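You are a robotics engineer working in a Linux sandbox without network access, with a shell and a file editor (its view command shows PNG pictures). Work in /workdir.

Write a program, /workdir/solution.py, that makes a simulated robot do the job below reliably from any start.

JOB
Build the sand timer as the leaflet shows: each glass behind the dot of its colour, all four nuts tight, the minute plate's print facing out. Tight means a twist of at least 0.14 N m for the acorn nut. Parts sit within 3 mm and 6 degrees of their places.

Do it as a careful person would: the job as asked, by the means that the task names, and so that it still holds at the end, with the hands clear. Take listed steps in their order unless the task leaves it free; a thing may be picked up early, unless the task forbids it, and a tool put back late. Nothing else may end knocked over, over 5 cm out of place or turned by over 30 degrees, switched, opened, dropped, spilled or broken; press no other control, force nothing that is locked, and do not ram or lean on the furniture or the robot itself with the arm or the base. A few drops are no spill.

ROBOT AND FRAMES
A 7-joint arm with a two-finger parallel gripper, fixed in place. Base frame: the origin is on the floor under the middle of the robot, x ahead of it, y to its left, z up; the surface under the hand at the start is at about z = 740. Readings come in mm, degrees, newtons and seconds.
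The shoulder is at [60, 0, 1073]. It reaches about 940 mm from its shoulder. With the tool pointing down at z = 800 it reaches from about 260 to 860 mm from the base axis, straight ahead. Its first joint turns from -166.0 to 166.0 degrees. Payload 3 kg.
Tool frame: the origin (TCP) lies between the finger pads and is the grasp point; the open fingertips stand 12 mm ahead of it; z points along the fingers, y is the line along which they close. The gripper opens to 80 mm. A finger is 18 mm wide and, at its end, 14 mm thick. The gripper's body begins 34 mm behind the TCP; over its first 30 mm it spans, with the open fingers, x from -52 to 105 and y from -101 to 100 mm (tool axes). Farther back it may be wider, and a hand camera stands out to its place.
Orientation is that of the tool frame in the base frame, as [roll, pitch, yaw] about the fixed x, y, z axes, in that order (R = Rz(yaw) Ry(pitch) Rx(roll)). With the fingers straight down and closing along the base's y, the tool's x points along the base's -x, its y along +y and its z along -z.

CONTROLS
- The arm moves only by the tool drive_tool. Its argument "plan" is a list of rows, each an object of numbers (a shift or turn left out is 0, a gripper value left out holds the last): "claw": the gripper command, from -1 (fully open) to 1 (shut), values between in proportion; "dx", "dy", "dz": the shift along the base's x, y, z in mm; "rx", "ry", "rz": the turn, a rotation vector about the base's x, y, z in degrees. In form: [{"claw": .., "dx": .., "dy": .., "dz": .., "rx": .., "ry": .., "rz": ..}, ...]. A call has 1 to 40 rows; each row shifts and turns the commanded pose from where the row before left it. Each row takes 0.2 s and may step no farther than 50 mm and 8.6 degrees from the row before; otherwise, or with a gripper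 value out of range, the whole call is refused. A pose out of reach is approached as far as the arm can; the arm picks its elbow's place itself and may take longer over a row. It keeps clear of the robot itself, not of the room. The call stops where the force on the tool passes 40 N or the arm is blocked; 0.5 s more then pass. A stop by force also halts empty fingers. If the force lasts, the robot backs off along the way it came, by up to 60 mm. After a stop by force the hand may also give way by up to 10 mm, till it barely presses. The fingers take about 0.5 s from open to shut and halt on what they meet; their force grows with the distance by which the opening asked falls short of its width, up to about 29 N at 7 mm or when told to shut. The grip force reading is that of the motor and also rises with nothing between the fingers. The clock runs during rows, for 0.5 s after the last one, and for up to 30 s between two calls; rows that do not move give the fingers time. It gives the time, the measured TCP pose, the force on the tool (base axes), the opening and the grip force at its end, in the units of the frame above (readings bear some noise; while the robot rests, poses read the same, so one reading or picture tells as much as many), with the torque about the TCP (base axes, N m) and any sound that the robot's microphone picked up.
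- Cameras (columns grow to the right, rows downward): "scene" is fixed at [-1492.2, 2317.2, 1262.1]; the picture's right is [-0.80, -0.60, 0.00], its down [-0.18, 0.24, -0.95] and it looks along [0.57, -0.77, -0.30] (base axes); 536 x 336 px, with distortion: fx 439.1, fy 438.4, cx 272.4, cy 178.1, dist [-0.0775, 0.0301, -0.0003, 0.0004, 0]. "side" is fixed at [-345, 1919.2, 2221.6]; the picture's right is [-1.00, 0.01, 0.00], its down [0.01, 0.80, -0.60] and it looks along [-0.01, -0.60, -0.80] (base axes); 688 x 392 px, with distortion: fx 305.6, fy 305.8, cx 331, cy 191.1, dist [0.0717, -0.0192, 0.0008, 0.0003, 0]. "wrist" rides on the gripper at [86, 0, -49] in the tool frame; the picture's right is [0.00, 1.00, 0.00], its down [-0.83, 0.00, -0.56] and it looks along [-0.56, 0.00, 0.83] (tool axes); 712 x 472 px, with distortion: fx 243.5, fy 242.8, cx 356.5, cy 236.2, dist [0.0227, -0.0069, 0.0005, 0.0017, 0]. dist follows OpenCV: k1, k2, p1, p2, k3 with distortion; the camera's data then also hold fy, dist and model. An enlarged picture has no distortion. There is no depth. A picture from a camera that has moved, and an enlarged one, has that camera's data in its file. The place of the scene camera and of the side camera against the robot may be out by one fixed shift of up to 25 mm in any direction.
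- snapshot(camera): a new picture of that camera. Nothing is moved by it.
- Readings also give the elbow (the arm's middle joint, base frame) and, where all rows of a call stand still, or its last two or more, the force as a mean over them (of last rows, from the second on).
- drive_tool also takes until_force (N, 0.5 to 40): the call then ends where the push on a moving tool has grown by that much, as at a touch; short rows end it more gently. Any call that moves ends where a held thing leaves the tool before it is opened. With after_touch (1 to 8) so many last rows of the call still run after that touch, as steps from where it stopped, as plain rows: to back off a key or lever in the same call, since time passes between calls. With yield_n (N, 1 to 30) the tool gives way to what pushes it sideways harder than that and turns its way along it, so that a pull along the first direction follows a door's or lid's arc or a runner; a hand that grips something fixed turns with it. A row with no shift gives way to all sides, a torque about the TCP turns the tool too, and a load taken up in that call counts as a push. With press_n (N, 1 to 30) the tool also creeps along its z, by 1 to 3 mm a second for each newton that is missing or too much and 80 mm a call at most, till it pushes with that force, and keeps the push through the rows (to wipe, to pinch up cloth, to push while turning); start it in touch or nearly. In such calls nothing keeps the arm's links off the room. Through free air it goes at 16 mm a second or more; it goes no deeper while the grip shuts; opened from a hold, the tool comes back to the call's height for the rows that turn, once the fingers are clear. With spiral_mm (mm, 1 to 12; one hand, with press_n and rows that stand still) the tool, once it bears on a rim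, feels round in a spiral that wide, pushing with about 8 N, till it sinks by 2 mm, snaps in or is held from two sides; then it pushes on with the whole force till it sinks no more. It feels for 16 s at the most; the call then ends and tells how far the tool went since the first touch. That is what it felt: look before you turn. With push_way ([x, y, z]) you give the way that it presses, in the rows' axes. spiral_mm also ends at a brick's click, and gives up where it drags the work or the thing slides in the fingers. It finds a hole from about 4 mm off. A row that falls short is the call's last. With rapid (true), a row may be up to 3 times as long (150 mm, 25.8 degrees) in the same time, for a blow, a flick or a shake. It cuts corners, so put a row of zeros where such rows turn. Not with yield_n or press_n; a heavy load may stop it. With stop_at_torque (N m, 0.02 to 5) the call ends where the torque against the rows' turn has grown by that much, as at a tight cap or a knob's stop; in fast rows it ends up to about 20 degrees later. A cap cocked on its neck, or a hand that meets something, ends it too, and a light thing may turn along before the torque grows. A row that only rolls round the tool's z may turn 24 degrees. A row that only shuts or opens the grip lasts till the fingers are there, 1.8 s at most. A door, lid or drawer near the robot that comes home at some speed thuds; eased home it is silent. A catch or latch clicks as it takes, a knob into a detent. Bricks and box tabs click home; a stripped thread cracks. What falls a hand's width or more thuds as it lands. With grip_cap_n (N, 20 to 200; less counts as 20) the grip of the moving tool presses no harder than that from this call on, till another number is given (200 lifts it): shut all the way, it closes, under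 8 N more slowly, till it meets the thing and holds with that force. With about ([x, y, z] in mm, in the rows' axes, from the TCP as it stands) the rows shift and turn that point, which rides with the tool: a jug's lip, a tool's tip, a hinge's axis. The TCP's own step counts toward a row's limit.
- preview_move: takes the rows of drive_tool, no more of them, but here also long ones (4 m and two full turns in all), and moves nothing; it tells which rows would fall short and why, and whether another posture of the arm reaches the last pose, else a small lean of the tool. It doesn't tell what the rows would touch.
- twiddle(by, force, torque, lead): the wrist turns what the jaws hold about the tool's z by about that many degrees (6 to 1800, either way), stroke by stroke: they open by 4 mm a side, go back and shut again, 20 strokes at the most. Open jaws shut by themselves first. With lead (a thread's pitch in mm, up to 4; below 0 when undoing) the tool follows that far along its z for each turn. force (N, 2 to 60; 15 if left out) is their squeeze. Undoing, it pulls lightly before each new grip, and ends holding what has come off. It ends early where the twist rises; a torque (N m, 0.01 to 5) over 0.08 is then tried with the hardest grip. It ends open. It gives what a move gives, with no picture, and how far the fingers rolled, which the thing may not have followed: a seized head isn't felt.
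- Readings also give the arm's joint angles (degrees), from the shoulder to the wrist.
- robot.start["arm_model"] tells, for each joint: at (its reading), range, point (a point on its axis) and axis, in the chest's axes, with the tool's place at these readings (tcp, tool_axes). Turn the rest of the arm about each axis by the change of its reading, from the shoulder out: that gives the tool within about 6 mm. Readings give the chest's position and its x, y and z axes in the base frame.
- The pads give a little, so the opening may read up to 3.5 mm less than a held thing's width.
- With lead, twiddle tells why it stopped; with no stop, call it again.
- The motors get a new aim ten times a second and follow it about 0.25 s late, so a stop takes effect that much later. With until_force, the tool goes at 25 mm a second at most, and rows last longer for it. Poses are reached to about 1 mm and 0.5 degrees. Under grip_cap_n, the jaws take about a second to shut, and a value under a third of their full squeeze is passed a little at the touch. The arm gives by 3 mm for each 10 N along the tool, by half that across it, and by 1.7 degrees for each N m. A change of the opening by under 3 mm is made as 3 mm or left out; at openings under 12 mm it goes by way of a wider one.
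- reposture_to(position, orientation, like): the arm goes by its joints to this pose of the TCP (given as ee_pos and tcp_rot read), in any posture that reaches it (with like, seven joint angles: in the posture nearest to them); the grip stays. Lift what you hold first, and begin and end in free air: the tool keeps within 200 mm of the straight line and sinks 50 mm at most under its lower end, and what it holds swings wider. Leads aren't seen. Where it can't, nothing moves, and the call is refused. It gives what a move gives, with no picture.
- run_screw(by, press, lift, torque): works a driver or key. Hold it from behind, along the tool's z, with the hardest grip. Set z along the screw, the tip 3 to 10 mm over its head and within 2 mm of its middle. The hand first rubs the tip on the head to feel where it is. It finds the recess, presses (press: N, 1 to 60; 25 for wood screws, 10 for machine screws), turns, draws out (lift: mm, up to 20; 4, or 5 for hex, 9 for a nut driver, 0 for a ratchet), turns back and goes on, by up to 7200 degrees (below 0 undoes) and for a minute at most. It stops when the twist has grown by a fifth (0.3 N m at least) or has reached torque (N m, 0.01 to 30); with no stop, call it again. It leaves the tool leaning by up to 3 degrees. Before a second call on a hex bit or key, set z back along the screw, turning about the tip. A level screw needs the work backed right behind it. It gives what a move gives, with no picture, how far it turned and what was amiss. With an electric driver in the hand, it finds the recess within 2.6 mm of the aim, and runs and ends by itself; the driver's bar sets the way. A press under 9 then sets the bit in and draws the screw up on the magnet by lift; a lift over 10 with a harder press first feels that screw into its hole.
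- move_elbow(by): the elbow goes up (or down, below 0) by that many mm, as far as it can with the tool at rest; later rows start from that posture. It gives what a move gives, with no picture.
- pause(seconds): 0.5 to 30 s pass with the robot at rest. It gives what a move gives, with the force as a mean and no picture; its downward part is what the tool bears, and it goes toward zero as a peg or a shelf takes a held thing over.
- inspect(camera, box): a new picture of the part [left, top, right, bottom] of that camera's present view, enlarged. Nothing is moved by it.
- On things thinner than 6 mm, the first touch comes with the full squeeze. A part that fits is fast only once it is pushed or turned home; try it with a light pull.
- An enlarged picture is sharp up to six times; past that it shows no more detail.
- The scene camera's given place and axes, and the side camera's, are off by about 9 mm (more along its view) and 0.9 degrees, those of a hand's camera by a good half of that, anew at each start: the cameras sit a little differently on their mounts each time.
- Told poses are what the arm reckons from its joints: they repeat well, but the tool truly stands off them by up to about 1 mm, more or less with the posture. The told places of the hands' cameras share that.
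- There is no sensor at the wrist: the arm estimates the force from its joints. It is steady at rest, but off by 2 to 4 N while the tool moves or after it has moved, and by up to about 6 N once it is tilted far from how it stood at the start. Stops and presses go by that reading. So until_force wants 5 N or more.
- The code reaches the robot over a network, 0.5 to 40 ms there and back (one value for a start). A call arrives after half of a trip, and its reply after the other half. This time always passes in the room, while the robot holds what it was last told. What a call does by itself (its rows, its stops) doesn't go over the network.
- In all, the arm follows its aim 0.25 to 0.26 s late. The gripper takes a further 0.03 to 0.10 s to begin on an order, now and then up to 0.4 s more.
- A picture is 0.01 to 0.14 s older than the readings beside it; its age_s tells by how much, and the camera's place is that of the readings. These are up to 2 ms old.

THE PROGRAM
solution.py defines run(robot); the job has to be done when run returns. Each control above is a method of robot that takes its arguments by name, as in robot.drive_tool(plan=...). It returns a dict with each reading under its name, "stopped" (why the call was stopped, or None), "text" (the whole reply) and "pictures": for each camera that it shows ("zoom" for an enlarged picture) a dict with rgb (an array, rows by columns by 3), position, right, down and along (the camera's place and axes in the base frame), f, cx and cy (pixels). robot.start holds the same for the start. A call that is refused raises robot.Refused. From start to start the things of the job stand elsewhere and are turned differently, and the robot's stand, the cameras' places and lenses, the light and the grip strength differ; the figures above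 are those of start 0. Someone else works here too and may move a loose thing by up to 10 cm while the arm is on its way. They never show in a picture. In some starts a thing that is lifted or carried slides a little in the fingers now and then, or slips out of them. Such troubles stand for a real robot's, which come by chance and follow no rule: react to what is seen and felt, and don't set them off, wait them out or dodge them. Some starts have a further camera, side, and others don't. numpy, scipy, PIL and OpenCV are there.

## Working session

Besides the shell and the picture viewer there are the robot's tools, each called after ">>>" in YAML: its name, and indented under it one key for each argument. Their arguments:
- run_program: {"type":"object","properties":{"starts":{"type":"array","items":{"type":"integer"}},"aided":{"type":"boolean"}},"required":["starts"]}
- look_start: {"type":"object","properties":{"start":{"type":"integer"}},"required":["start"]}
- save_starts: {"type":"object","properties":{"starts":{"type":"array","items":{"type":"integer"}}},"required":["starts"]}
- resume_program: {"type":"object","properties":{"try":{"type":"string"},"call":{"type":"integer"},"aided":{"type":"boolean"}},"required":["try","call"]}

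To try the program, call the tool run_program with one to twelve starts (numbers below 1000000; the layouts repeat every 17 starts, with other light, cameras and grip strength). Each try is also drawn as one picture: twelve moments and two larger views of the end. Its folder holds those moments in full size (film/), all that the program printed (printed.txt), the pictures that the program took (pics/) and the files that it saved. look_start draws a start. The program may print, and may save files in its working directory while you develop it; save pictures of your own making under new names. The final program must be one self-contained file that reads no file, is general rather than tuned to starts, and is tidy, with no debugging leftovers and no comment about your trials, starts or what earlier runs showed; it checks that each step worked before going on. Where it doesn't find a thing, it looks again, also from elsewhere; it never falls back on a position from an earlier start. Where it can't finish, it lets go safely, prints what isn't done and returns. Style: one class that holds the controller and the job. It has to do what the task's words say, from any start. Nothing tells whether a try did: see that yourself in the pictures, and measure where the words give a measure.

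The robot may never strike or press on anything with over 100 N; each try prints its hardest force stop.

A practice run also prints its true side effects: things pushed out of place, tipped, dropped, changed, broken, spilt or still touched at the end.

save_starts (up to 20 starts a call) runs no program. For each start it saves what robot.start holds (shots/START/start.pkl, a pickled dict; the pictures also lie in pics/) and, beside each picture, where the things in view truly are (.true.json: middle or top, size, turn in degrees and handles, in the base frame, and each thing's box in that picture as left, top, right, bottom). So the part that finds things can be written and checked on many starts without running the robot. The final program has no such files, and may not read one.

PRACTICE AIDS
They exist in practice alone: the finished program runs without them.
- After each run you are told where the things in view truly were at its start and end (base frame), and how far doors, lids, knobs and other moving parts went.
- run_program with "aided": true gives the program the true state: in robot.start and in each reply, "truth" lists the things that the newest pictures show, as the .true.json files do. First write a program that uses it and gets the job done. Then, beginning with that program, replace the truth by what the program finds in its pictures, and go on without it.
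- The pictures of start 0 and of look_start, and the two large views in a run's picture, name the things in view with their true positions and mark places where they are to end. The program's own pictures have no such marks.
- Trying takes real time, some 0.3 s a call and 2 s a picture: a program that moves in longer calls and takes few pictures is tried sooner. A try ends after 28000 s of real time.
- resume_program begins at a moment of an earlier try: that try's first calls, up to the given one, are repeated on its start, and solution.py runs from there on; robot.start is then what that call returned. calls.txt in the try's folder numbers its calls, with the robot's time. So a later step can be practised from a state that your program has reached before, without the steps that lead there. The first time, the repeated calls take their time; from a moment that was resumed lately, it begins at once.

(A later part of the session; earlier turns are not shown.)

```bash
cd /workdir && cat src/a_head* src/b_geom* src/c_shapes* src/d_vision*
```

```text
"""Builds the sand timer in the leaflet's order, guided by the wrist camera and by touch.

Lengths are in mm, angles in degrees, and poses are 4 x 4 matrices in the robot's base frame.
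"""
from itertools import permutations, product
from types import SimpleNamespace

import cv2
import numpy as np
from scipy import ndimage
from scipy.optimize import least_squares
from scipy.spatial import ConvexHull, KDTree
from scipy.spatial.transform import Rotation


# ---------------------------------------------------------------- geometry

def shift(x=0.0, y=0.0, z=0.0):
    pose = np.eye(4)
    pose[:3, 3] = x, y, z
    return pose


def turn(x=0.0, y=0.0, z=0.0):
    """The pose that turns by a rotation vector."""
    pose = np.eye(4)
    pose[:3, :3] = Rotation.from_rotvec([x, y, z], degrees=True).as_matrix()
    return pose


def inverse(pose):
    result = np.eye(4)
    result[:3, :3] = pose[:3, :3].T
    result[:3, 3] = -pose[:3, :3].T @ pose[:3, 3]
    return result


def apply(pose, points):
    return np.asarray(points, float) @ pose[:3, :3].T + pose[:3, 3]


def nudge(pose, step):
    """Shifts a pose by step[:3] and turns it about its own origin by step[3:], in base axes."""
    result = turn(*step[3:]) @ pose
    result[:3, 3] = pose[:3, 3] + step[:3]
    return result


def difference(start, goal):
    """The step with which nudge leads from start to goal."""
    rotation = Rotation.from_matrix(goal[:3, :3] @ start[:3, :3].T).as_rotvec(degrees=True)
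    return np.r_[goal[:3, 3] - start[:3, 3], rotation]


def heading(vector):
    return np.degrees(np.arctan2(vector[1], vector[0]))


def unit(vector):
    return vector / np.maximum(np.linalg.norm(vector, axis=-1, keepdims=True), 1e-9)


def angle_between(a, b):
    return np.degrees(np.arccos(np.clip(unit(np.asarray(a, float)) @ unit(np.asarray(b, float)), -1, 1)))


def corners(xs, ys, zs):
    return np.array(list(product(xs, ys, zs)), float)


def circle_edge(x, y, z, radius, spacing=1.5):
    """Points along a level circle, each with its tangent, as rows of six numbers."""
    a = np.linspace(0, 2 * np.pi, max(12, int(2 * np.pi * radius / spacing)), endpoint=False)
    return np.c_[x + radius * np.cos(a), y + radius * np.sin(a), z + 0 * a, -np.sin(a), np.cos(a), 0 * a]


def line_edge(a, b, spacing=3.0):
    a, b = np.asarray(a, float), np.asarray(b, float)
    count = max(1, int(np.linalg.norm(b - a) / spacing))
    points = a + np.outer((np.arange(count) + 0.5) / count, b - a)
    return np.c_[points, np.tile(unit(b - a), (count, 1))]


# ---------------------------------------------------------------- the kit

def mirrored(half, length):
    return half + [(r, length - z) for r, z in reversed(half)]


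def lathe(profile, rims, rings=(), solid=None):
    """The edges of a turned part, as a function of the eye's place.

    The profile lists (radius, height) from the bottom's middle round to the top's middle. Rims are the indices
    of its sharp corners, rings are further circles, and solid is the part of it that can't be seen through.
    """
    profile = np.array(profile, float)
    raster = np.zeros((1100, 220), np.uint8)
    cv2.fillPoly(raster, [np.round(np.array(solid or profile) * 10 + [0, 20]).astype(np.int32)], 1)
    raster = cv2.erode(raster, np.ones((5, 5), np.uint8))
    slope = unit(np.diff(profile, axis=0))
    normals = np.c_[slope[:, 1], -slope[:, 0]]
    steps = np.r_[np.arange(0.4, 4, 0.4), np.arange(4, 36, 1.0), np.arange(36, 100, 2.5)]

    def edges(eye):
        rows = [circle_edge(0, 0, z, r) for r, z in rings]
        for i, (r, z) in enumerate(profile[1:-1], 1):
            if r > 0:
                rim = circle_edge(0, 0, z, r, 1.2)
                sight = eye - rim[:, :3]
                facing = np.c_[(sight[:, :2] * rim[:, :2]).sum(1) / r, sight[:, 2]] @ normals[i - 1:i + 1].T > 0
                rows.append(rim[facing.any(1) if i in rims else facing[:, 0] != facing[:, 1]])
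        for (r0, z0), (r1, z1), (nr, nz) in zip(profile, profile[1:], normals):
            cosine = (nr * r0 - nz * (eye[2] - z0)) / (nr * np.hypot(*eye[:2]) + 1e-9)
            if nr > 0.1 and abs(cosine) < 1:
                for a in np.radians(heading(eye)) + np.arccos(cosine) * np.array([-1, 1]):
                    c, s = np.cos(a), np.sin(a)
                    rows.append(line_edge([r0 * c, r0 * s, z0], [r1 * c, r1 * s, z1], 1.2))
        rows = np.vstack(rows)
        ray = rows[:, None, :3] + steps[:, None] * unit(eye - rows[:, :3])[:, None]
        column = np.minimum(np.hypot(ray[..., 0], ray[..., 1]) * 10, 219).astype(int)
        return rows[~raster[np.clip(ray[..., 2] * 10 + 20, 0, 1099).astype(int), column].any(1)]

    return edges


def slab_edges(outline, low, high, eye):
    """The edges that an eye sees of a slab whose outline runs counter-clockwise."""
    rows = []
    near, far = (high, low) if eye[2] > (low + high) / 2 else (low, high)
    for a, b in zip(outline, np.roll(outline, -1, 0)):
        rows.append(line_edge([*a, near], [*b, near]))
        if (b - a)[1] * (eye[0] - a[0]) > (b - a)[0] * (eye[1] - a[1]):
            rows.append(line_edge([*a, far], [*b, far]))
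    return np.vstack(rows)


def four_quarters(quarter):
    half = quarter + [(-x, y) for x, y in reversed(quarter)]
    return np.array(half + [(-x, -y) for x, y in half], float)


# The base's frame lies on the table under the middle pocket; x runs along it and -y is its front.
DECK = 22.0
POCKETS = (-46.0, 0.0, 46.0)
RODS = tuple(product((-80.0, 80.0), (-28.0, 28.0)))
TOP_SEAT, ROD_TIP = 118.7, 137.0
DOT_Y, SLOT_Y, SLOT_END, SLOT_DEPTH = -30.0, -57.0, 65.7, 8.0
BASE_OUTLINE = four_quarters([(105, 46), (103.4, 52), (99, 56.4), (93, 58)]) - [0, 12]
TOP_OUTLINE = four_quarters([(94, 37), (92.5, 40.5), (89, 42), (67.5, 42), (64.5, 40.6), (53, 26.5), (50, 25)])
LEAFLET_WIDTH, LEAFLET_LENGTH, LEAFLET_LEAN = 422.0, 300.0, 30.0
LEAFLET_CORNERS = apply(shift(z=4.5) @ turn(x=-LEAFLET_LEAN), corners((-LEAFLET_WIDTH / 2, LEAFLET_WIDTH / 2), (0,), (0, LEAFLET_LENGTH)))


def leaflet_edges(eye):
    left, top_left, right, top_right = LEAFLET_CORNERS
    return np.vstack([line_edge(left, right, 6), line_edge(left, top_left, 6), line_edge(right, top_right, 6)])


def base_edges(eye):
    """What shows of the base at every stage of the build: its rim, the dots and the slot."""
    rows = [line_edge([*a, DECK], [*b, DECK]) for a, b in zip(BASE_OUTLINE, np.roll(BASE_OUTLINE, -1, 0))]
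    rows += [circle_edge(x, DOT_Y, DECK, 7.5) for x in POCKETS]
    for side in (-1, 1):
        rows.append(line_edge([-64, SLOT_Y + 2 * side, DECK], [64, SLOT_Y + 2 * side, DECK]))
        rows.append(line_edge([side * SLOT_END, SLOT_Y - 1, DECK], [side * SLOT_END, SLOT_Y + 1, DECK], 0.6))
    return np.vstack(rows)


def bare_base_edges(eye):
    rows = [base_edges(eye)] + [circle_edge(x, 0, DECK, 15.6, 2) for x in POCKETS]
    for x, y in RODS:
        across = 2.9 * unit(np.cross(eye - [x, y, 0], [0, 0, 1]))
        rows += [line_edge([x, y, DECK + 3] + side * across, [x, y, ROD_TIP - 12] + side * across, 5) for side in (-1, 1)]
    return np.vstack(rows)


def top_edges(eye):
    face = 12.0 if eye[2] > 6 else 0.0
    holes = [circle_edge(x, 0, face, 9.0) for x in POCKETS] + [circle_edge(x, y, face, 3.8, 1.0) for x, y in RODS]
    return np.vstack([slab_edges(TOP_OUTLINE, 0, 12, eye)] + holes)


def tip_edges(eye):
    """The end of a rod, in a frame on the table under it: the thread's flanks and the narrower flat on top."""
    across = 2.95 * unit(np.cross(eye, [0, 0, 1]))
    flanks = [line_edge([0, 0, ROD_TIP - 5] + side * across, [0, 0, ROD_TIP - 2] + side * across, 0.4) for side in (-1, 1)]
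    flat = circle_edge(0, 0, ROD_TIP, 2, 0.2)
    return np.vstack([flat[flat[:, :2] @ eye[:2] < 0]] + flanks)


def unblocked(rows, eye, steps):
    """The edge points that the boxes round some steps' parts don't hide from an eye."""
    shapes = [apply(step.pose, np.vstack(SOLIDS[step.kind])) for step in steps]
    boxes = np.reshape([(shape.min(0), shape.max(0)) for shape in shapes], (-1, 2, 1, 3))
    shares = (boxes - rows[:, :3]) / (eye - rows[:, :3] + 1e-9)
    enter, leave = shares.min(1).max(-1), shares.max(1).min(-1)
    return rows[~((enter < leave) & (leave > 0)).any(0)]


def timer_edges(steps):
    """The edges that show of the base with the parts of some steps on it, as a function of the eye's place."""
    def edges(eye):
        rows = [unblocked(base_edges(eye), eye, steps)]
        if any(step.kind == "top" for step in steps):
            top = top_edges(eye - [0, 0, TOP_SEAT]) + [0, 0, TOP_SEAT, 0, 0, 0]
            rows.append(unblocked(top, eye, [step for step in steps if step.kind == "nut"]))
        return np.vstack(rows)

    return edges


def plate_edges(eye):
    """The plate's frame lies on the middle of its lower edge, with the print toward -y."""
    face = np.copysign(1.5, eye[1])
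    rows = [line_edge([-65, y, 32], [65, y, 32]) for y in (-1.5, 1.5)]
    for x in (-65, 65):
        rows += [line_edge([x, face, 9], [x, face, 32], 1), line_edge([x, -1.5, 32], [x, 1.5, 32], 1)]
    return np.vstack(rows)


def fallen_plate_edges(eye):
    flat = turn(x=90)
    rows = slab_edges(np.array([(-65, 0), (65, 0), (65, 32), (-65, 32)], float), -1.5, 1.5, eye @ flat[:3, :3])
    return np.c_[apply(flat, rows[:, :3]), apply(flat, rows[:, 3:])]


GLASS_HALF = [(0, 0), (9, 0), (10, 1), (10, 15), (15, 20), (17.1, 25), (17.1, 30), (14.3, 37.5), (8.3, 43.5), (6.8, 47.4)]
PROFILES = {
    "seat": [(0, 0), (13.5, 0), (15.08, 1.5), (15.08, 20), (12.1, 20), (10.6, 18.5), (10.6, 5), (0, 5)],
    "glass": mirrored(GLASS_HALF, 95),
    "cap": [(0, 12), (10.6, 12), (10.6, 1.5), (12.1, 0), (13.58, 0), (13.58, 14.2), (12.8, 15), (8.05, 15), (8.05, 24.5), (5.5, 27), (0, 27)],
    "spindle": mirrored([(0, 20), (3.6, 20), (3.6, 1.5), (5, 0), (9.08, 0), (9.08, 12), (6.6, 15), (8.6, 19), (6.6, 23), (9.08, 38)], 96),
    "nut": [(0, 10), (3, 10), (3, 0.6), (3.6, 0), (10.1, 0), (11.1, 1), (11.1, 14.1), (5, 16.5), (6.55, 20), (5, 25), (0, 28)],
}
EDGES = {
    "seat": lathe(PROFILES["seat"], rims=(3, 4, 5)),
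    "glass": lathe(PROFILES["glass"], rims=(5, 6, 8, 11), rings=((17.1, 65), (17.1, 70)),
                   solid=GLASS_HALF[:7] + [(0.5, 36), (0.5, 43.5), (8.3, 43.5), (6.8, 47.5), (8.3, 51.5), (0, 51.5)]),
    "cap": lathe(PROFILES["cap"], rims=(2, 4, 5, 8, 9)),
    "spindle": lathe(PROFILES["spindle"], rims=(2, 4, 15, 17)),
    "nut": lathe(PROFILES["nut"], rims=(2, 4, 6, 9)),
    "top": top_edges,
    "plate": plate_edges,
}
HEIGHTS = {kind: max(z for _, z in profile) for kind, profile in PROFILES.items()} | {"top": 12, "plate": 32}
RADII = {kind: max(r for r, _ in profile) for kind, profile in PROFILES.items()}
SOLIDS = {kind: [np.vstack([circle_edge(0, 0, z, max(r, 0.1), 4)[:, :3] for r, z in pair]) for pair in zip(profile, profile[1:])]
          for kind, profile in PROFILES.items()}
SOLIDS["top"] = [corners((-94, -56), (-42, 42), (0, 12)), corners((-56, 56), (-25, 25), (0, 12)), corners((56, 94), (-42, 42), (0, 12))]
SOLIDS["plate"] = [corners((-65, 65), (-1.5, 1.5), (0, 32))]

# ---------------------------------------------------------------- pictures

LEVEL = np.eye(6)[[0, 1, 5]]


def stitch(pictures):
    """Joins enlarged pictures from one camera pose into one, of even exposure: its pixels, focal length and centre."""
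    focal = max(picture["f"] for picture in pictures)
    spans = [(np.array([(0, 0), p["rgb"].shape[1::-1]]) - [p["cx"], p["cy"]]) * focal / p["f"] for p in pictures]
    low, high = np.min(spans, axis=(0, 1)), np.max(spans, axis=(0, 1))
    size = tuple(np.round(high - low).astype(int))
    whole = np.full(size[::-1] + (3,), np.nan, np.float32)
    for picture, span in zip(pictures, spans):
        warp = np.c_[np.eye(2) * focal / picture["f"], span[0] - low]
        piece = cv2.warpAffine(picture["rgb"].astype(np.float32), warp, size, borderValue=[np.nan] * 3)
        ratios = (whole / (piece + 0.01))[np.isfinite(whole + piece)]
        whole = np.where(np.isnan(whole), piece * (np.median(ratios) if len(ratios) else 1), whole)
    return whole * 255 / max(255, np.nanmax(whole)), focal, -low


def project(view, points):
    """Pixels and depths of points in a view."""
    local = (np.asarray(points, float) - view.pose[:3, 3]) @ view.pose[:3, :3]
    depth = local[..., 2]
    return local[..., :2] / np.maximum(depth, 1.0)[..., None] * view.focal + view.centre, depth


def cast(view, pixels, height):
    """Where the rays through pixels meet the level plane at a height."""
    flat = (np.asarray(pixels, float) - view.centre) / view.focal
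    rays = np.concatenate([flat, np.ones_like(flat[..., :1])], -1) @ view.pose[:3, :3].T
    return view.pose[:3, 3] + rays * ((height - view.pose[2, 3]) / np.minimum(rays[..., 2:], -1e-3))


def in_frame(view, pixels, border=3):
    rows, columns = view.rgb.shape[:2]
    return ((pixels > border) & (pixels < [columns - 1 - border, rows - 1 - border])).all(-1)


def crop(views, point, radius, most=3):
    """The parts of the views that show a place best, at most so many."""
    found = []
    for view in views:
        pixel, depth = project(view, point)
        if depth > 30 and in_frame(view, pixel) and not view.hidden[int(pixel[1]), int(pixel[0])]:
            box = project(view, point + corners(*[(-radius, radius)] * 3))[0]
            (left, top), (right, bottom) = np.maximum(box.min(0), 0).astype(int), box.max(0).astype(int)
            part = SimpleNamespace(rgb=view.rgb[top:bottom, left:right], hidden=view.hidden[top:bottom, left:right],
                                   centre=view.centre - [left, top], focal=view.focal, pose=view.pose, table=view.table)
            shown = (~part.hidden).sum() / np.prod(np.ptp(box, axis=0))
            found.append((shown * view.focal / np.linalg.norm(point - view.pose[:3, 3]), part))
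    return [part for _, part in sorted(found, key=lambda entry: -entry[0])[:most]]


def sample(image, pixels):
    pixels = pixels.astype(np.float32)
    return cv2.remap(image, pixels[..., 0], pixels[..., 1], cv2.INTER_LINEAR, borderMode=cv2.BORDER_REPLICATE)


def find_edges(view):
    """Adds to a view its colour gradients and, for eight directions, the distance to the nearest edge."""
    if hasattr(view, "tensor"):
        return
    smooth = cv2.GaussianBlur(view.rgb.astype(np.float32), (0, 0), 1.1)
    gx, gy = (cv2.Sobel(smooth, cv2.CV_32F, *order, scale=1 / 8) for order in ((1, 0), (0, 1)))
    view.tensor = np.dstack([(gx * gx).sum(2), (gx * gy).sum(2), (gy * gy).sum(2)])
    xx, xy, yy = view.tensor.transpose(2, 0, 1)
    strength = np.sqrt((xx + yy + np.hypot(xx - yy, 2 * xy)) / 2)
    direction = np.arctan2(2 * xy, xx - yy) / 2
    view.floor = max(1.6, 2.8 * float(np.percentile(strength, 35)))
    dx, dy = ((strength * 50 * f(direction)).astype(np.int16) for f in (np.cos, np.sin))
    edges = cv2.Canny(dx, dy, 50 * view.floor, 90 * view.floor, L2gradient=True) > 0
    view.distance = []
    for index in range(8):
        along = np.abs((direction - index * np.pi / 8 + np.pi / 2) % np.pi - np.pi / 2) < 0.36
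        view.distance.append(cv2.distanceTransform((~(edges & along)).astype(np.uint8), cv2.DIST_L2, 3))
    view.distance = np.minimum(view.distance, 255).astype(np.uint8)


def outline(view, edges, pose):
    """A model's edge points that a view can show: their places, pixels and normals in the picture."""
    rows = edges(apply(inverse(pose), view.pose[:3, 3]))
    points = apply(pose, rows[:, :3])
    pixels, depth = project(view, points)
    along = unit(project(view, points + 0.1 * rows[:, 3:] @ pose[:3, :3].T)[0] - pixels)
    keep = (depth > 20) & in_frame(view, pixels)
    keep[keep] = ~view.hidden[tuple(pixels[keep].astype(int).T[::-1])]
    return points[keep], pixels[keep], along[keep, ::-1] * [1, -1]


def edge_distance(view, pixels, normals):
    find_edges(view)
    index = np.round(np.arctan2(normals[..., 1], normals[..., 0]) / (np.pi / 8)).astype(int) % 8
    column = np.clip(np.round(pixels[..., 0]).astype(int), 0, view.rgb.shape[1] - 1)
    row = np.clip(np.round(pixels[..., 1]).astype(int), 0, view.rgb.shape[0] - 1)
    return view.distance[index, row, column].astype(np.float32)


def match_shifts(views, edges, pose, shifts, slack):
    """For each shift of a pose, the share of the model's edges within slack mm of an edge in the pictures."""
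    total, count = np.zeros(len(shifts)), 0
    for view in views:
        points, _, normals = outline(view, edges, pose)
        if len(points):
            every = 1 + len(points) // 250
            pixels, depth = project(view, points[::every] + shifts[:, None])
            allowed = np.maximum(1.5, slack * view.focal / np.median(depth))
            total += np.exp(-(edge_distance(view, pixels, normals[::every]) / allowed) ** 2).sum(1) * every
            count += pixels.shape[1] * every
    return total / max(count, 30)


def match(views, edges, pose, slack=0.35):
    return match_shifts(views, edges, pose, np.zeros((1, 3)), slack)[0]


def grid_shifts(reach, step, axes=np.eye(3)[:2]):
    ticks = np.arange(-round(reach / step), round(reach / step) + 1) * step
    return np.array(list(product(ticks, repeat=len(axes)))) @ axes


def snap(view, edges, pose, reach):
    """Pairs model edge points with the picture's edges up to reach mm away: points, pixels, normals."""
    find_edges(view)
    points, pixels, normals = outline(view, edges, pose)
    if len(points) < 3:
        return points[:0], pixels[:0], normals[:0]
    span = max(2.0, reach * view.focal / np.median(project(view, points)[1]))
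    offsets = np.arange(-np.ceil(span) - 1, np.ceil(span) + 1.5, 0.5)
    probes = pixels[:, None] + offsets[:, None] * normals[:, None]
    xx, xy, yy = sample(view.tensor, probes).transpose(2, 0, 1)
    nx, ny = normals[:, :1], normals[:, 1:]
    across = np.sqrt(np.maximum(nx * nx * xx + 2 * nx * ny * xy + ny * ny * yy, 0))
    before, here, after = across[:, :-4], across[:, 2:-2], across[:, 4:]
    peak = (here >= before) & (here > after) & (here > view.floor) & (here ** 2 > 0.75 * (xx + yy)[:, 2:-2])
    merit = peak * np.sqrt(here) * np.exp(-(offsets[2:-2] / span) ** 2)
    at = np.arange(len(points)), merit.argmax(1)
    bend = np.minimum(before[at] - 2 * here[at] + after[at], -1e-6)
    offset = offsets[2:-2][at[1]] + np.clip((before[at] - after[at]) / (2 * bend), -0.6, 0.6)
    found = merit[at] > 0
    return points[found], (pixels + offset[:, None] * normals)[found], normals[found]


def refine(views, edges, pose, freedom, reaches=(1.5, 1.0, 0.6, 0.4, 0.4)):
    """Fits a pose to the pictures' edges.

    The rows of freedom are the steps (as for nudge) that the pose may take, each as long as it is likely.
    """
    freedom = np.asarray(freedom, float)
    total = np.zeros(len(freedom))
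    for reach in reaches:
        slopes, errors = [np.zeros((0, len(freedom)))], [np.zeros(0)]
        for view in views:
            points, targets, normals = snap(view, edges, pose, reach)
            pixels, depth = project(view, points)
            moves = freedom[:, None, :3] + np.cross(np.radians(freedom[:, None, 3:]), points - pose[:3, 3])
            scale = depth / view.focal
            slopes.append((((project(view, points + 1e-3 * moves)[0] - pixels) * 1e3 * normals).sum(-1) * scale).T)
            errors.append(((targets - pixels) * normals).sum(-1) * scale)
        slopes, errors = np.concatenate(slopes), np.concatenate(errors)
        step = np.zeros(len(freedom))
        for width in (reach, reach / 2, reach / 3):
            weights = 4 / (1 + ((errors - slopes @ step) / width) ** 2) ** 2
            step = np.linalg.solve(slopes.T * weights @ slopes + np.eye(len(freedom)), slopes.T * weights @ errors - total)
        total += step
        pose = nudge(pose, step @ freedom)
    return pose
```

```bash
cd /workdir && cat src/e_hand* && sed -n 1,300p src/f_scene.py
```

```text
# ---------------------------------------------------------------- the hand

BODY = [corners((-20, 20), (-103, 103), (-35, -85)),
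        corners((-32, 32), (-103, 103), (-83, -115)),
        corners((-52, 0), (-18.5, 18.5), (-45, -115)),
        np.array([(x, y, z) for x, z in ((30, -86), (96, -46), (113, -68), (113, -115), (30, -115)) for y in (-13, 13)]),
        corners((-70, 110), (-45, 45), (-112, -215))]
FINGER = [corners((-9.2, 9.2), (0, 14.2), (12.2, -5.5)),
          np.r_[corners((-10, 10), (6, 16), (-5,)), corners((-11, 11), (6, 27), (-28, -40))],
          corners((-11, 11), (0, 27), (-28, -40))]


def fingers(gap):
    return [(solid + [0, gap / 2, 0]) * [1, side, 1] for solid in FINGER for side in (-1, 1)]


def hide(view, solids):
    """Marks as hidden what lies behind some convex solids."""
    mask = view.hidden.astype(np.uint8)
    for solid in solids:
        pixels = np.clip(project(view, solid)[0], -9000, 9000)
        cv2.fillConvexPoly(mask, cv2.convexHull(pixels.astype(np.int32)), 1)
    view.hidden = mask > 0


def hide_hand(view, tool, gap, margin):
    solids = fingers(gap) + [corners((-21, 21), (-103, 103), (-36, -42))]
    hide(view, [apply(tool, solid + margin * np.sign(solid - solid.mean(0))) for solid in solids])


# ---------------------------------------------------------------- finding things

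# The kit's colours as polygons over log(red / green) and log(blue / green), each less that of the table.
TINTS = {
    "table": [(-0.15, -0.15), (0.06, -0.15), (0.06, 0.09), (-0.15, 0.09)],
    "steel": [(0.08, 0.03), (0.28, 0.03), (0.26, 0.3), (0, 0.3), (0, 0.12), (0.08, 0.1)],
    "ivory": [(0.1, -0.2), (0.29, -0.26), (0.29, 0.02), (0.1, 0.02)],
    "wood": [(0.3, -0.06), (0.4, -0.05), (0.56, -0.35), (0.62, -0.55), (0.47, -0.55), (0.3, -0.35)],
    "walnut": [(0.29, 0.2), (0.3, 0.05), (0.41, -0.05), (0.57, -0.35), (0.72, -0.4), (0.68, -0.1), (0.42, 0.2)],
    "yellow": [(0, -2), (0.8, -2), (0.62, -0.6), (0.46, -0.55), (0.29, -0.35), (0.15, -0.25), (0, -0.3)],
    "red": [(0.72, -0.2), (2, -0.2), (2, 0.5), (0.55, 0.5), (0.6, 0.1)],
    "blue": [(-0.5, 0.36), (0.35, 0.36), (0.35, 2), (-0.5, 2)],
}
PALETTE = np.zeros((256, 256), np.uint8)
for number, polygon in enumerate(TINTS.values(), 1):
    cv2.fillPoly(PALETTE, [np.round(np.array(polygon) * 64 + 128).astype(np.int32)], number)
COLOURS = {"seat": ("wood",), "cap": ("steel",), "nut": ("yellow",), "spindle": ("wood",), "glass": ("blue", "yellow", "red")}
FLOORS = {"glass": (0, 6), "spindle": (0, 8)}
# The leans in which a part that is not upright may come to rest.
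LEANS = {"seat": (90, 180), "glass": (90,), "cap": (90, 118, 180), "spindle": (90,), "nut": (90, 117)}
LEAST_SCORE = {"seat": 0.74, "glass": 0.55, "cap": 0.6, "spindle": 0.55, "top": 0.5, "nut": 0.65, "plate": 0.45}
SURE_SCORE = {"seat": 0.82, "glass": 0.55, "cap": 0.66, "spindle": 0.55, "nut": 0.88}
SANDS = ("blue", "yellow", "red")
CELL, CELLS = 3.0, (560, 760)
MAP = np.array([[CELL, 0, -500], [0, CELL, -1140], [0, 0, 1]])


def tint(rgb):
    level = np.log(cv2.GaussianBlur(rgb.astype(np.float32), (0, 0), 0.8) + 6)
    return level[..., ::2] - level[..., 1:2]


def table_tint(rgb):
    """The table's tint in a picture that shows mostly table."""
    tints = tint(rgb).reshape(-1, 2)[::7]
    middle = np.median(tints[tints[:, 0] <= np.percentile(tints[:, 0], 40)], axis=0)
    return np.median(tints[(np.abs(tints - middle) < 0.08).all(1)], axis=0)


def coloured(view, *colours):
    """The mask of a view's pixels that have one of some colours."""
    if not hasattr(view, "colours"):
        index = np.clip((tint(view.rgb) - view.table) * 64 + 128.5, 0, 255).astype(np.uint8)
        view.colours = PALETTE[index[..., 1], index[..., 0]] * ~view.hidden
    return np.isin(np.arange(256), [1 + list(TINTS).index(colour) for colour in colours])[view.colours]


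def flatten(view, mask, height):
    """A view's mask as it falls on the map of a level plane, from 0 to 1."""
    plane = (inverse(view.pose) @ shift(z=height))[:3, [0, 1, 3]] @ MAP
    lens = np.array([[view.focal, 0, view.centre[0]], [0, view.focal, view.centre[1]], [0, 0, 1]])
    return cv2.warpPerspective(mask.astype(np.float32), lens @ plane, CELLS, flags=cv2.INTER_LINEAR | cv2.WARP_INVERSE_MAP)


def votes(views, height, *colours):
    """For each cell of the map at a height, the share of the views of it that show one of some colours."""
    seen = sum(flatten(view, ~view.hidden, height) for view in views)
    return sum(flatten(view, coloured(view, *colours), height) for view in views) / np.maximum(seen, 1.5)


def seen_through(views, height):
    """The cells of the map at a height through which some view shows the bare table."""
    masks = (morph(coloured(view, "table"), cv2.MORPH_ERODE, 3) for view in views)
    return sum(flatten(view, mask, height) for view, mask in zip(views, masks)) > 0.8


def cell_points(cells):
    return cells * CELL + MAP[:2, 2]


def cells_within(points):
    """The cells of the map inside the convex hull of some points."""
    hull = cv2.convexHull(np.round((points[:, :2] - MAP[:2, 2]) / CELL).astype(np.int32))
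    return cv2.fillConvexPoly(np.zeros(CELLS[::-1], np.uint8), hull, 1) > 0


def morph(mask, operation, size):
    disc = np.hypot(*np.indices((size, size)) - size // 2) < size / 2
    return cv2.morphologyEx(mask.astype(np.uint8), operation, disc.astype(np.uint8)) > 0


def oblong(cells):
    """The smallest oblong round some cells: its pose, with x along it, its length and its width."""
    middle, (length, width), angle = cv2.minAreaRect(cell_points(cells).astype(np.float32))
    return shift(*middle) @ turn(z=angle + 90 * (width > length)), max(length, width) + CELL, min(length, width) + CELL


def patches(mask):
    """For each patch of a mask: its pixels, as rows of column and row."""
    count, labels, boxes, _ = cv2.connectedComponentsWithStats(mask.astype(np.uint8))
    return [np.argwhere(labels[y:y + h, x:x + w] == label)[:, ::-1] + [x, y]
            for label, (x, y, w, h, area) in enumerate(boxes) if label and area > 3]


def find_base(views, table):
    """The base's pose, found by its row of three dots, and the dots' colours from -x to +x."""
    best = 0.3, None, None
    for view in views:
        dots = []
        for colour in SANDS:
            for patch in patches(coloured(view, colour)):
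                points = cast(view, patch, table + DECK)
                if all(5 < side < 22 for side in cv2.minAreaRect(points[:, :2].astype(np.float32))[1]):
                    dots.append((colour, points.mean(0)))
        for row in permutations(dots, 3):
            colours, (first, middle, last) = zip(*row)
            if len(set(colours)) == 3 and abs(np.linalg.norm(last - first) - 92) < 7 \
                    and np.linalg.norm(first + last - 2 * middle) < 6:
                pose = shift(*middle) @ turn(z=heading(last - first)) @ shift(0, -DOT_Y, -DECK)
                near = crop([view], pose[:3, 3], 130)
                pose = refine(near, base_edges, pose, 2 * np.eye(6), (4, 2, 1))
                score = match(near, base_edges, pose, 1.0) - match(near, base_edges, pose @ shift(0, 2 * DOT_Y) @ turn(z=180), 1.0) / 2
                if score > best[0]:
                    best = score, shift(*apply(pose, [0, 0, DECK])[:2], table) @ turn(z=heading(pose[:3, 0])), colours
    return best[1:]


def calibrate(views, base):
    """From views of the base: the correction to the camera's told pose, the base's pose and the misfit in mm."""
    pairs = []
    for view in views:
        guesses = search([view], bare_base_edges, base, grid_shifts(24, 2), 3)[0], find_base([view], base[2, 3])[0]
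        poses = [refine([view], bare_base_edges, guess, 3 * np.eye(6), (4, 3, 2, 1, 0.6, 0.4))
                 for guess in guesses if guess is not None]
        pose = max(poses, key=lambda pose: match([view], bare_base_edges, pose))
        points, pixels, normals = snap(view, bare_base_edges, pose, 0.5)
        if match([view], bare_base_edges, pose) > 0.8 and len(points) > 250:
            pairs.append((view, apply(inverse(pose), points), pixels, normals))

    def unpack(x):
        return shift(*x[:3]) @ turn(*x[3:6]), nudge(base, np.r_[x[6:9], 0, 0, x[9]])

    def errors(x):
        correction, pose = unpack(x)
        rows = [x[:10] / [20, 20, 20, 2, 2, 2, 50, 50, 0.25, 10], x[10:] / np.tile([0.2] * 3 + [0.04] * 3, len(pairs))]
        for (view, points, pixels, normals), play in zip(pairs, x[10:].reshape(-1, 6)):
            camera = SimpleNamespace(pose=nudge(view.pose @ correction, play), focal=view.focal, centre=view.centre)
            seen, depth = project(camera, apply(pose, points))
            rows.append(((seen - pixels) * normals).sum(1) * depth / view.focal * 3)
        return np.concatenate(rows)

    if len(pairs) < 3:
        return np.eye(4), base, np.inf
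    rough = least_squares(errors, np.zeros(10 + 6 * len(pairs)), max_nfev=8)
    fit = least_squares(errors, rough.x, loss="soft_l1", max_nfev=12)
    return *unpack(fit.x), np.abs(fit.x[10:].reshape(-1, 6)[:, :3]).max()


def find_table(bare):
    """The corners of the table's top, counter-clockwise, from the cells seen bare."""
    pose, length, width = oblong(max(patches(morph(bare, cv2.MORPH_OPEN, 5)), key=len))
    return apply(pose, np.array([(1, 1, 0), (-1, 1, 0), (-1, -1, 0), (1, -1, 0)]) * [length / 2, width / 2, 0])


def find_leaflet(views, table, covered):
    """The leaflet's pose, at the middle of its foot with y leading back, from the cells that it covers."""
    paper = covered & (votes(views, table, "steel", "ivory") > 0.5)
    sheets = patches(morph(paper, cv2.MORPH_OPEN, 5))
    if not sheets:
        return None
    hull = cv2.convexHull(cell_points(max(sheets, key=len)).astype(np.float32))
    hull = cv2.approxPolyDP(hull, 8, True)[:, 0]
    sides = [shift(*(a + b) / 2, table) @ turn(z=heading(b - a)) for a, b in zip(hull, np.roll(hull, -1, 0))]
    poses = []
    for side in sides:
        if side[:2, 1] @ unit(side[:2, 3]) > 0.7:
            near = crop(views, side[:3, 3] + [0, 0, 20], 260, 4)
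            shifts = grid_shifts(1, 1 / 20, side[:3, :2].T * [[100], [20]])
            pose = shift(*shifts[match_shifts(near, leaflet_edges, side, shifts, 5).argmax()]) @ side
            pose = refine(near, leaflet_edges, pose, LEVEL * 5, (10, 6, 3, 2))
            poses.append((match(near, leaflet_edges, pose, 3), pose))
    score, pose = max(poses, key=lambda entry: entry[0], default=(0, None))
    return pose if score > 0.5 else None


def foot_of(kind, pose):
    """The height of a part's lowest point."""
    return apply(pose, np.vstack(SOLIDS[kind]))[:, 2].min()


def resting(kind, spot, yaw, lean):
    """The pose of a part that leans by some angle and touches the level of a spot."""
    pose = turn(z=yaw) @ turn(y=lean) @ shift(z=-HEIGHTS[kind] / 2)
    return shift(*spot) @ shift(z=-foot_of(kind, pose)) @ pose


def middle_of(part):
    return apply(part.pose, [0, 0, HEIGHTS[part.kind] / 2])


def is_upright(part):
    return part.pose[2, 2] > 0.9


def is_level(pose):
    """Whether a pose stands exactly upright, as that of the plate does only in its block."""
    return np.isclose(pose[2, 2], 1)


def edges_of(kind, pose):
    return fallen_plate_edges if kind == "plate" and not is_level(pose) else EDGES[kind]


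def search(views, edges, pose, shifts, slack):
    """The best of some shifts of a pose, and its match."""
    scores = match_shifts(views, edges, pose, shifts, slack)
    return shift(*shifts[scores.argmax()]) @ pose, scores.max()


def overlap(views, kind, pose):
    """How well a turned part's silhouette agrees with what is not bare table in the views, from 0 to 1."""
    both = either = 0
    for view in views:
        shape = SimpleNamespace(**{**vars(view), "hidden": np.zeros_like(view.hidden)})
        hide(shape, [apply(pose, solid) for solid in SOLIDS[kind]])
        scale = view.focal / project(view, pose[:3, 3])[1]
        around = cv2.distanceTransform((~shape.hidden).astype(np.uint8), cv2.DIST_L2, 3) < 7 * scale
        seen = np.where(shape.hidden, ~coloured(view, "table"), coloured(view, *COLOURS[kind])) & around & ~view.hidden
        both += (seen & shape.hidden).sum() / scale
        either += ((seen | shape.hidden) & ~view.hidden).sum() / scale
    return both / max(either, 1)


def settle(views, kind, pose, freedom):
    """A part fitted to the views from a close guess, with its score."""
    edges = edges_of(kind, pose)
    pose = refine(views, edges, pose, freedom)
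    score = match(views, edges, pose, 0.5)
    if kind in ("seat", "cap", "nut"):
        share = 0.25 if kind == "cap" else 0.5
        score += share * (overlap(views, kind, pose) - score)
    elif kind == "plate" and views:
        # The timer may hide the plate from all but a few of the views.
        face = apply(pose, corners(range(-60, 61, 6), (0,), (13, 26, 29)))
        score = np.mean(sorted(match([view], edges, pose, 0.5) * min(1, 1.6 * pale_at(view, face).mean()) for view in views)[-2:])
    return SimpleNamespace(kind=kind, pose=pose, score=score, colour=None)


def best_of(parts):
    return max(parts, key=lambda part: part.score)


def locate_standing(views, kind, place, reach, table):
    """A turned part that stands within reach of a place, on the table or in its holder."""
    near = crop(views, np.r_[place[:2], table + HEIGHTS[kind] / 2], HEIGHTS[kind] / 2 + reach + 8)
    guesses = [search(near, EDGES[kind], shift(*place[:2], table + floor), grid_shifts(reach, 1.5), 1.5)[0]
               for floor in FLOORS.get(kind, (0,))]
    return best_of(settle(near, kind, guess, LEVEL[:2]) for guess in guesses)


def locate_fallen(views, kind, place, reach, floor):
    """A turned part that lies or stands on its head within reach of a place; for a glass that is the sand's place."""
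    height = HEIGHTS[kind]
    near = crop(views, np.r_[place[:2], floor + RADII[kind]], height * (0.8 if kind == "glass" else 0.5) + reach + 8)
    yaws = {"glass": range(0, 360, 6), "spindle": range(0, 180, 6)}.get(kind, range(0, 360, 20))
    rests = [resting(kind, [*place[:2], floor], yaw, lean) @ shift(z=24 * (kind == "glass"))
             for lean in LEANS[kind] for yaw in (yaws if lean < 180 else [0])]
    rests = [search(near, EDGES[kind], pose, grid_shifts(reach, 1.5), 1.5) for pose in rests]
    rests.sort(key=lambda entry: -entry[1] - overlap(near, kind, entry[0]))
    return best_of(settle(near, kind, pose, LEVEL * [[1], [1], [5]]) for pose, _ in rests[:4])


def locate_top(views, guess):
    """The top, level or propped on something, from a guess at its outline on the table."""
    near = crop(views, guess[:3, 3], 125)
    shifts = np.vstack([grid_shifts(12, 3) + [0, 0, z] for z in (0, 6, 12, 18)])
    leans = (0, 0), (-8, 0), (8, 0), (0, -7), (0, 7)
    guesses = [search(near, top_edges, guess @ turn(z=a) @ turn(*lean), shifts, 3) for a in (-4, 0, 4) for lean in leans]
    guesses.sort(key=lambda entry: -entry[1])
    return best_of(settle(near, "top", refine(near, top_edges, pose, 3 * np.eye(6), (5, 3, 2)), np.eye(6))
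                   for pose, _ in guesses[:3])


def pale_at(view, points):
    """Which of some points a view shows in the plate's colour."""
    pixels = project(view, points)[0]
    inside = in_frame(view, pixels)
    column, row = np.moveaxis((pixels * inside[..., None]).round().astype(int), -1, 0)
    return inside & coloured(view, "ivory", "steel")[row, column]


def dots_seen(views, pose):
    """How often the views show a dot of the plate's print where a pose has one, less how often they show a blank."""
    places = apply(pose, corners((-59, -13, 33), (-1.5,), (19.7,)) + np.array([[(0, 0, 0)], [(0, 0, 8)], [(12, 0, -5.5)]]))
    facing = [view for view in views if angle_between(view.pose[:3, 3] - pose[:3, 3], -pose[:3, 1]) < 72]
    return sum(np.where(dot, -1, 1)[above & beside].sum() for dot, above, beside in (pale_at(view, places) for view in facing))


def orient_plate(views, pose, last):
    """Of the four poses with the plate's outline, the one that suits its print, or else is most like its last pose."""
    poses = [pose @ shift(z=16) @ turn(*flip) @ shift(z=-16) for flip in np.r_[np.zeros((1, 3)), 180 * np.eye(3)]]
    return max(poses, key=lambda pose: dots_seen(views, pose) + 0.3 * (pose * last)[:3, :3].sum(0) @ [1, 0.2, 0.2])


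def locate_standing_plate(views, guess):
    """The plate standing in its block, from a guess at the block's outline."""
    near = crop(views, guess[:3, 3], 90, 4)
    shifts = grid_shifts(1, 1 / 10, guess[:3, :2].T * [[14], [10]])
```

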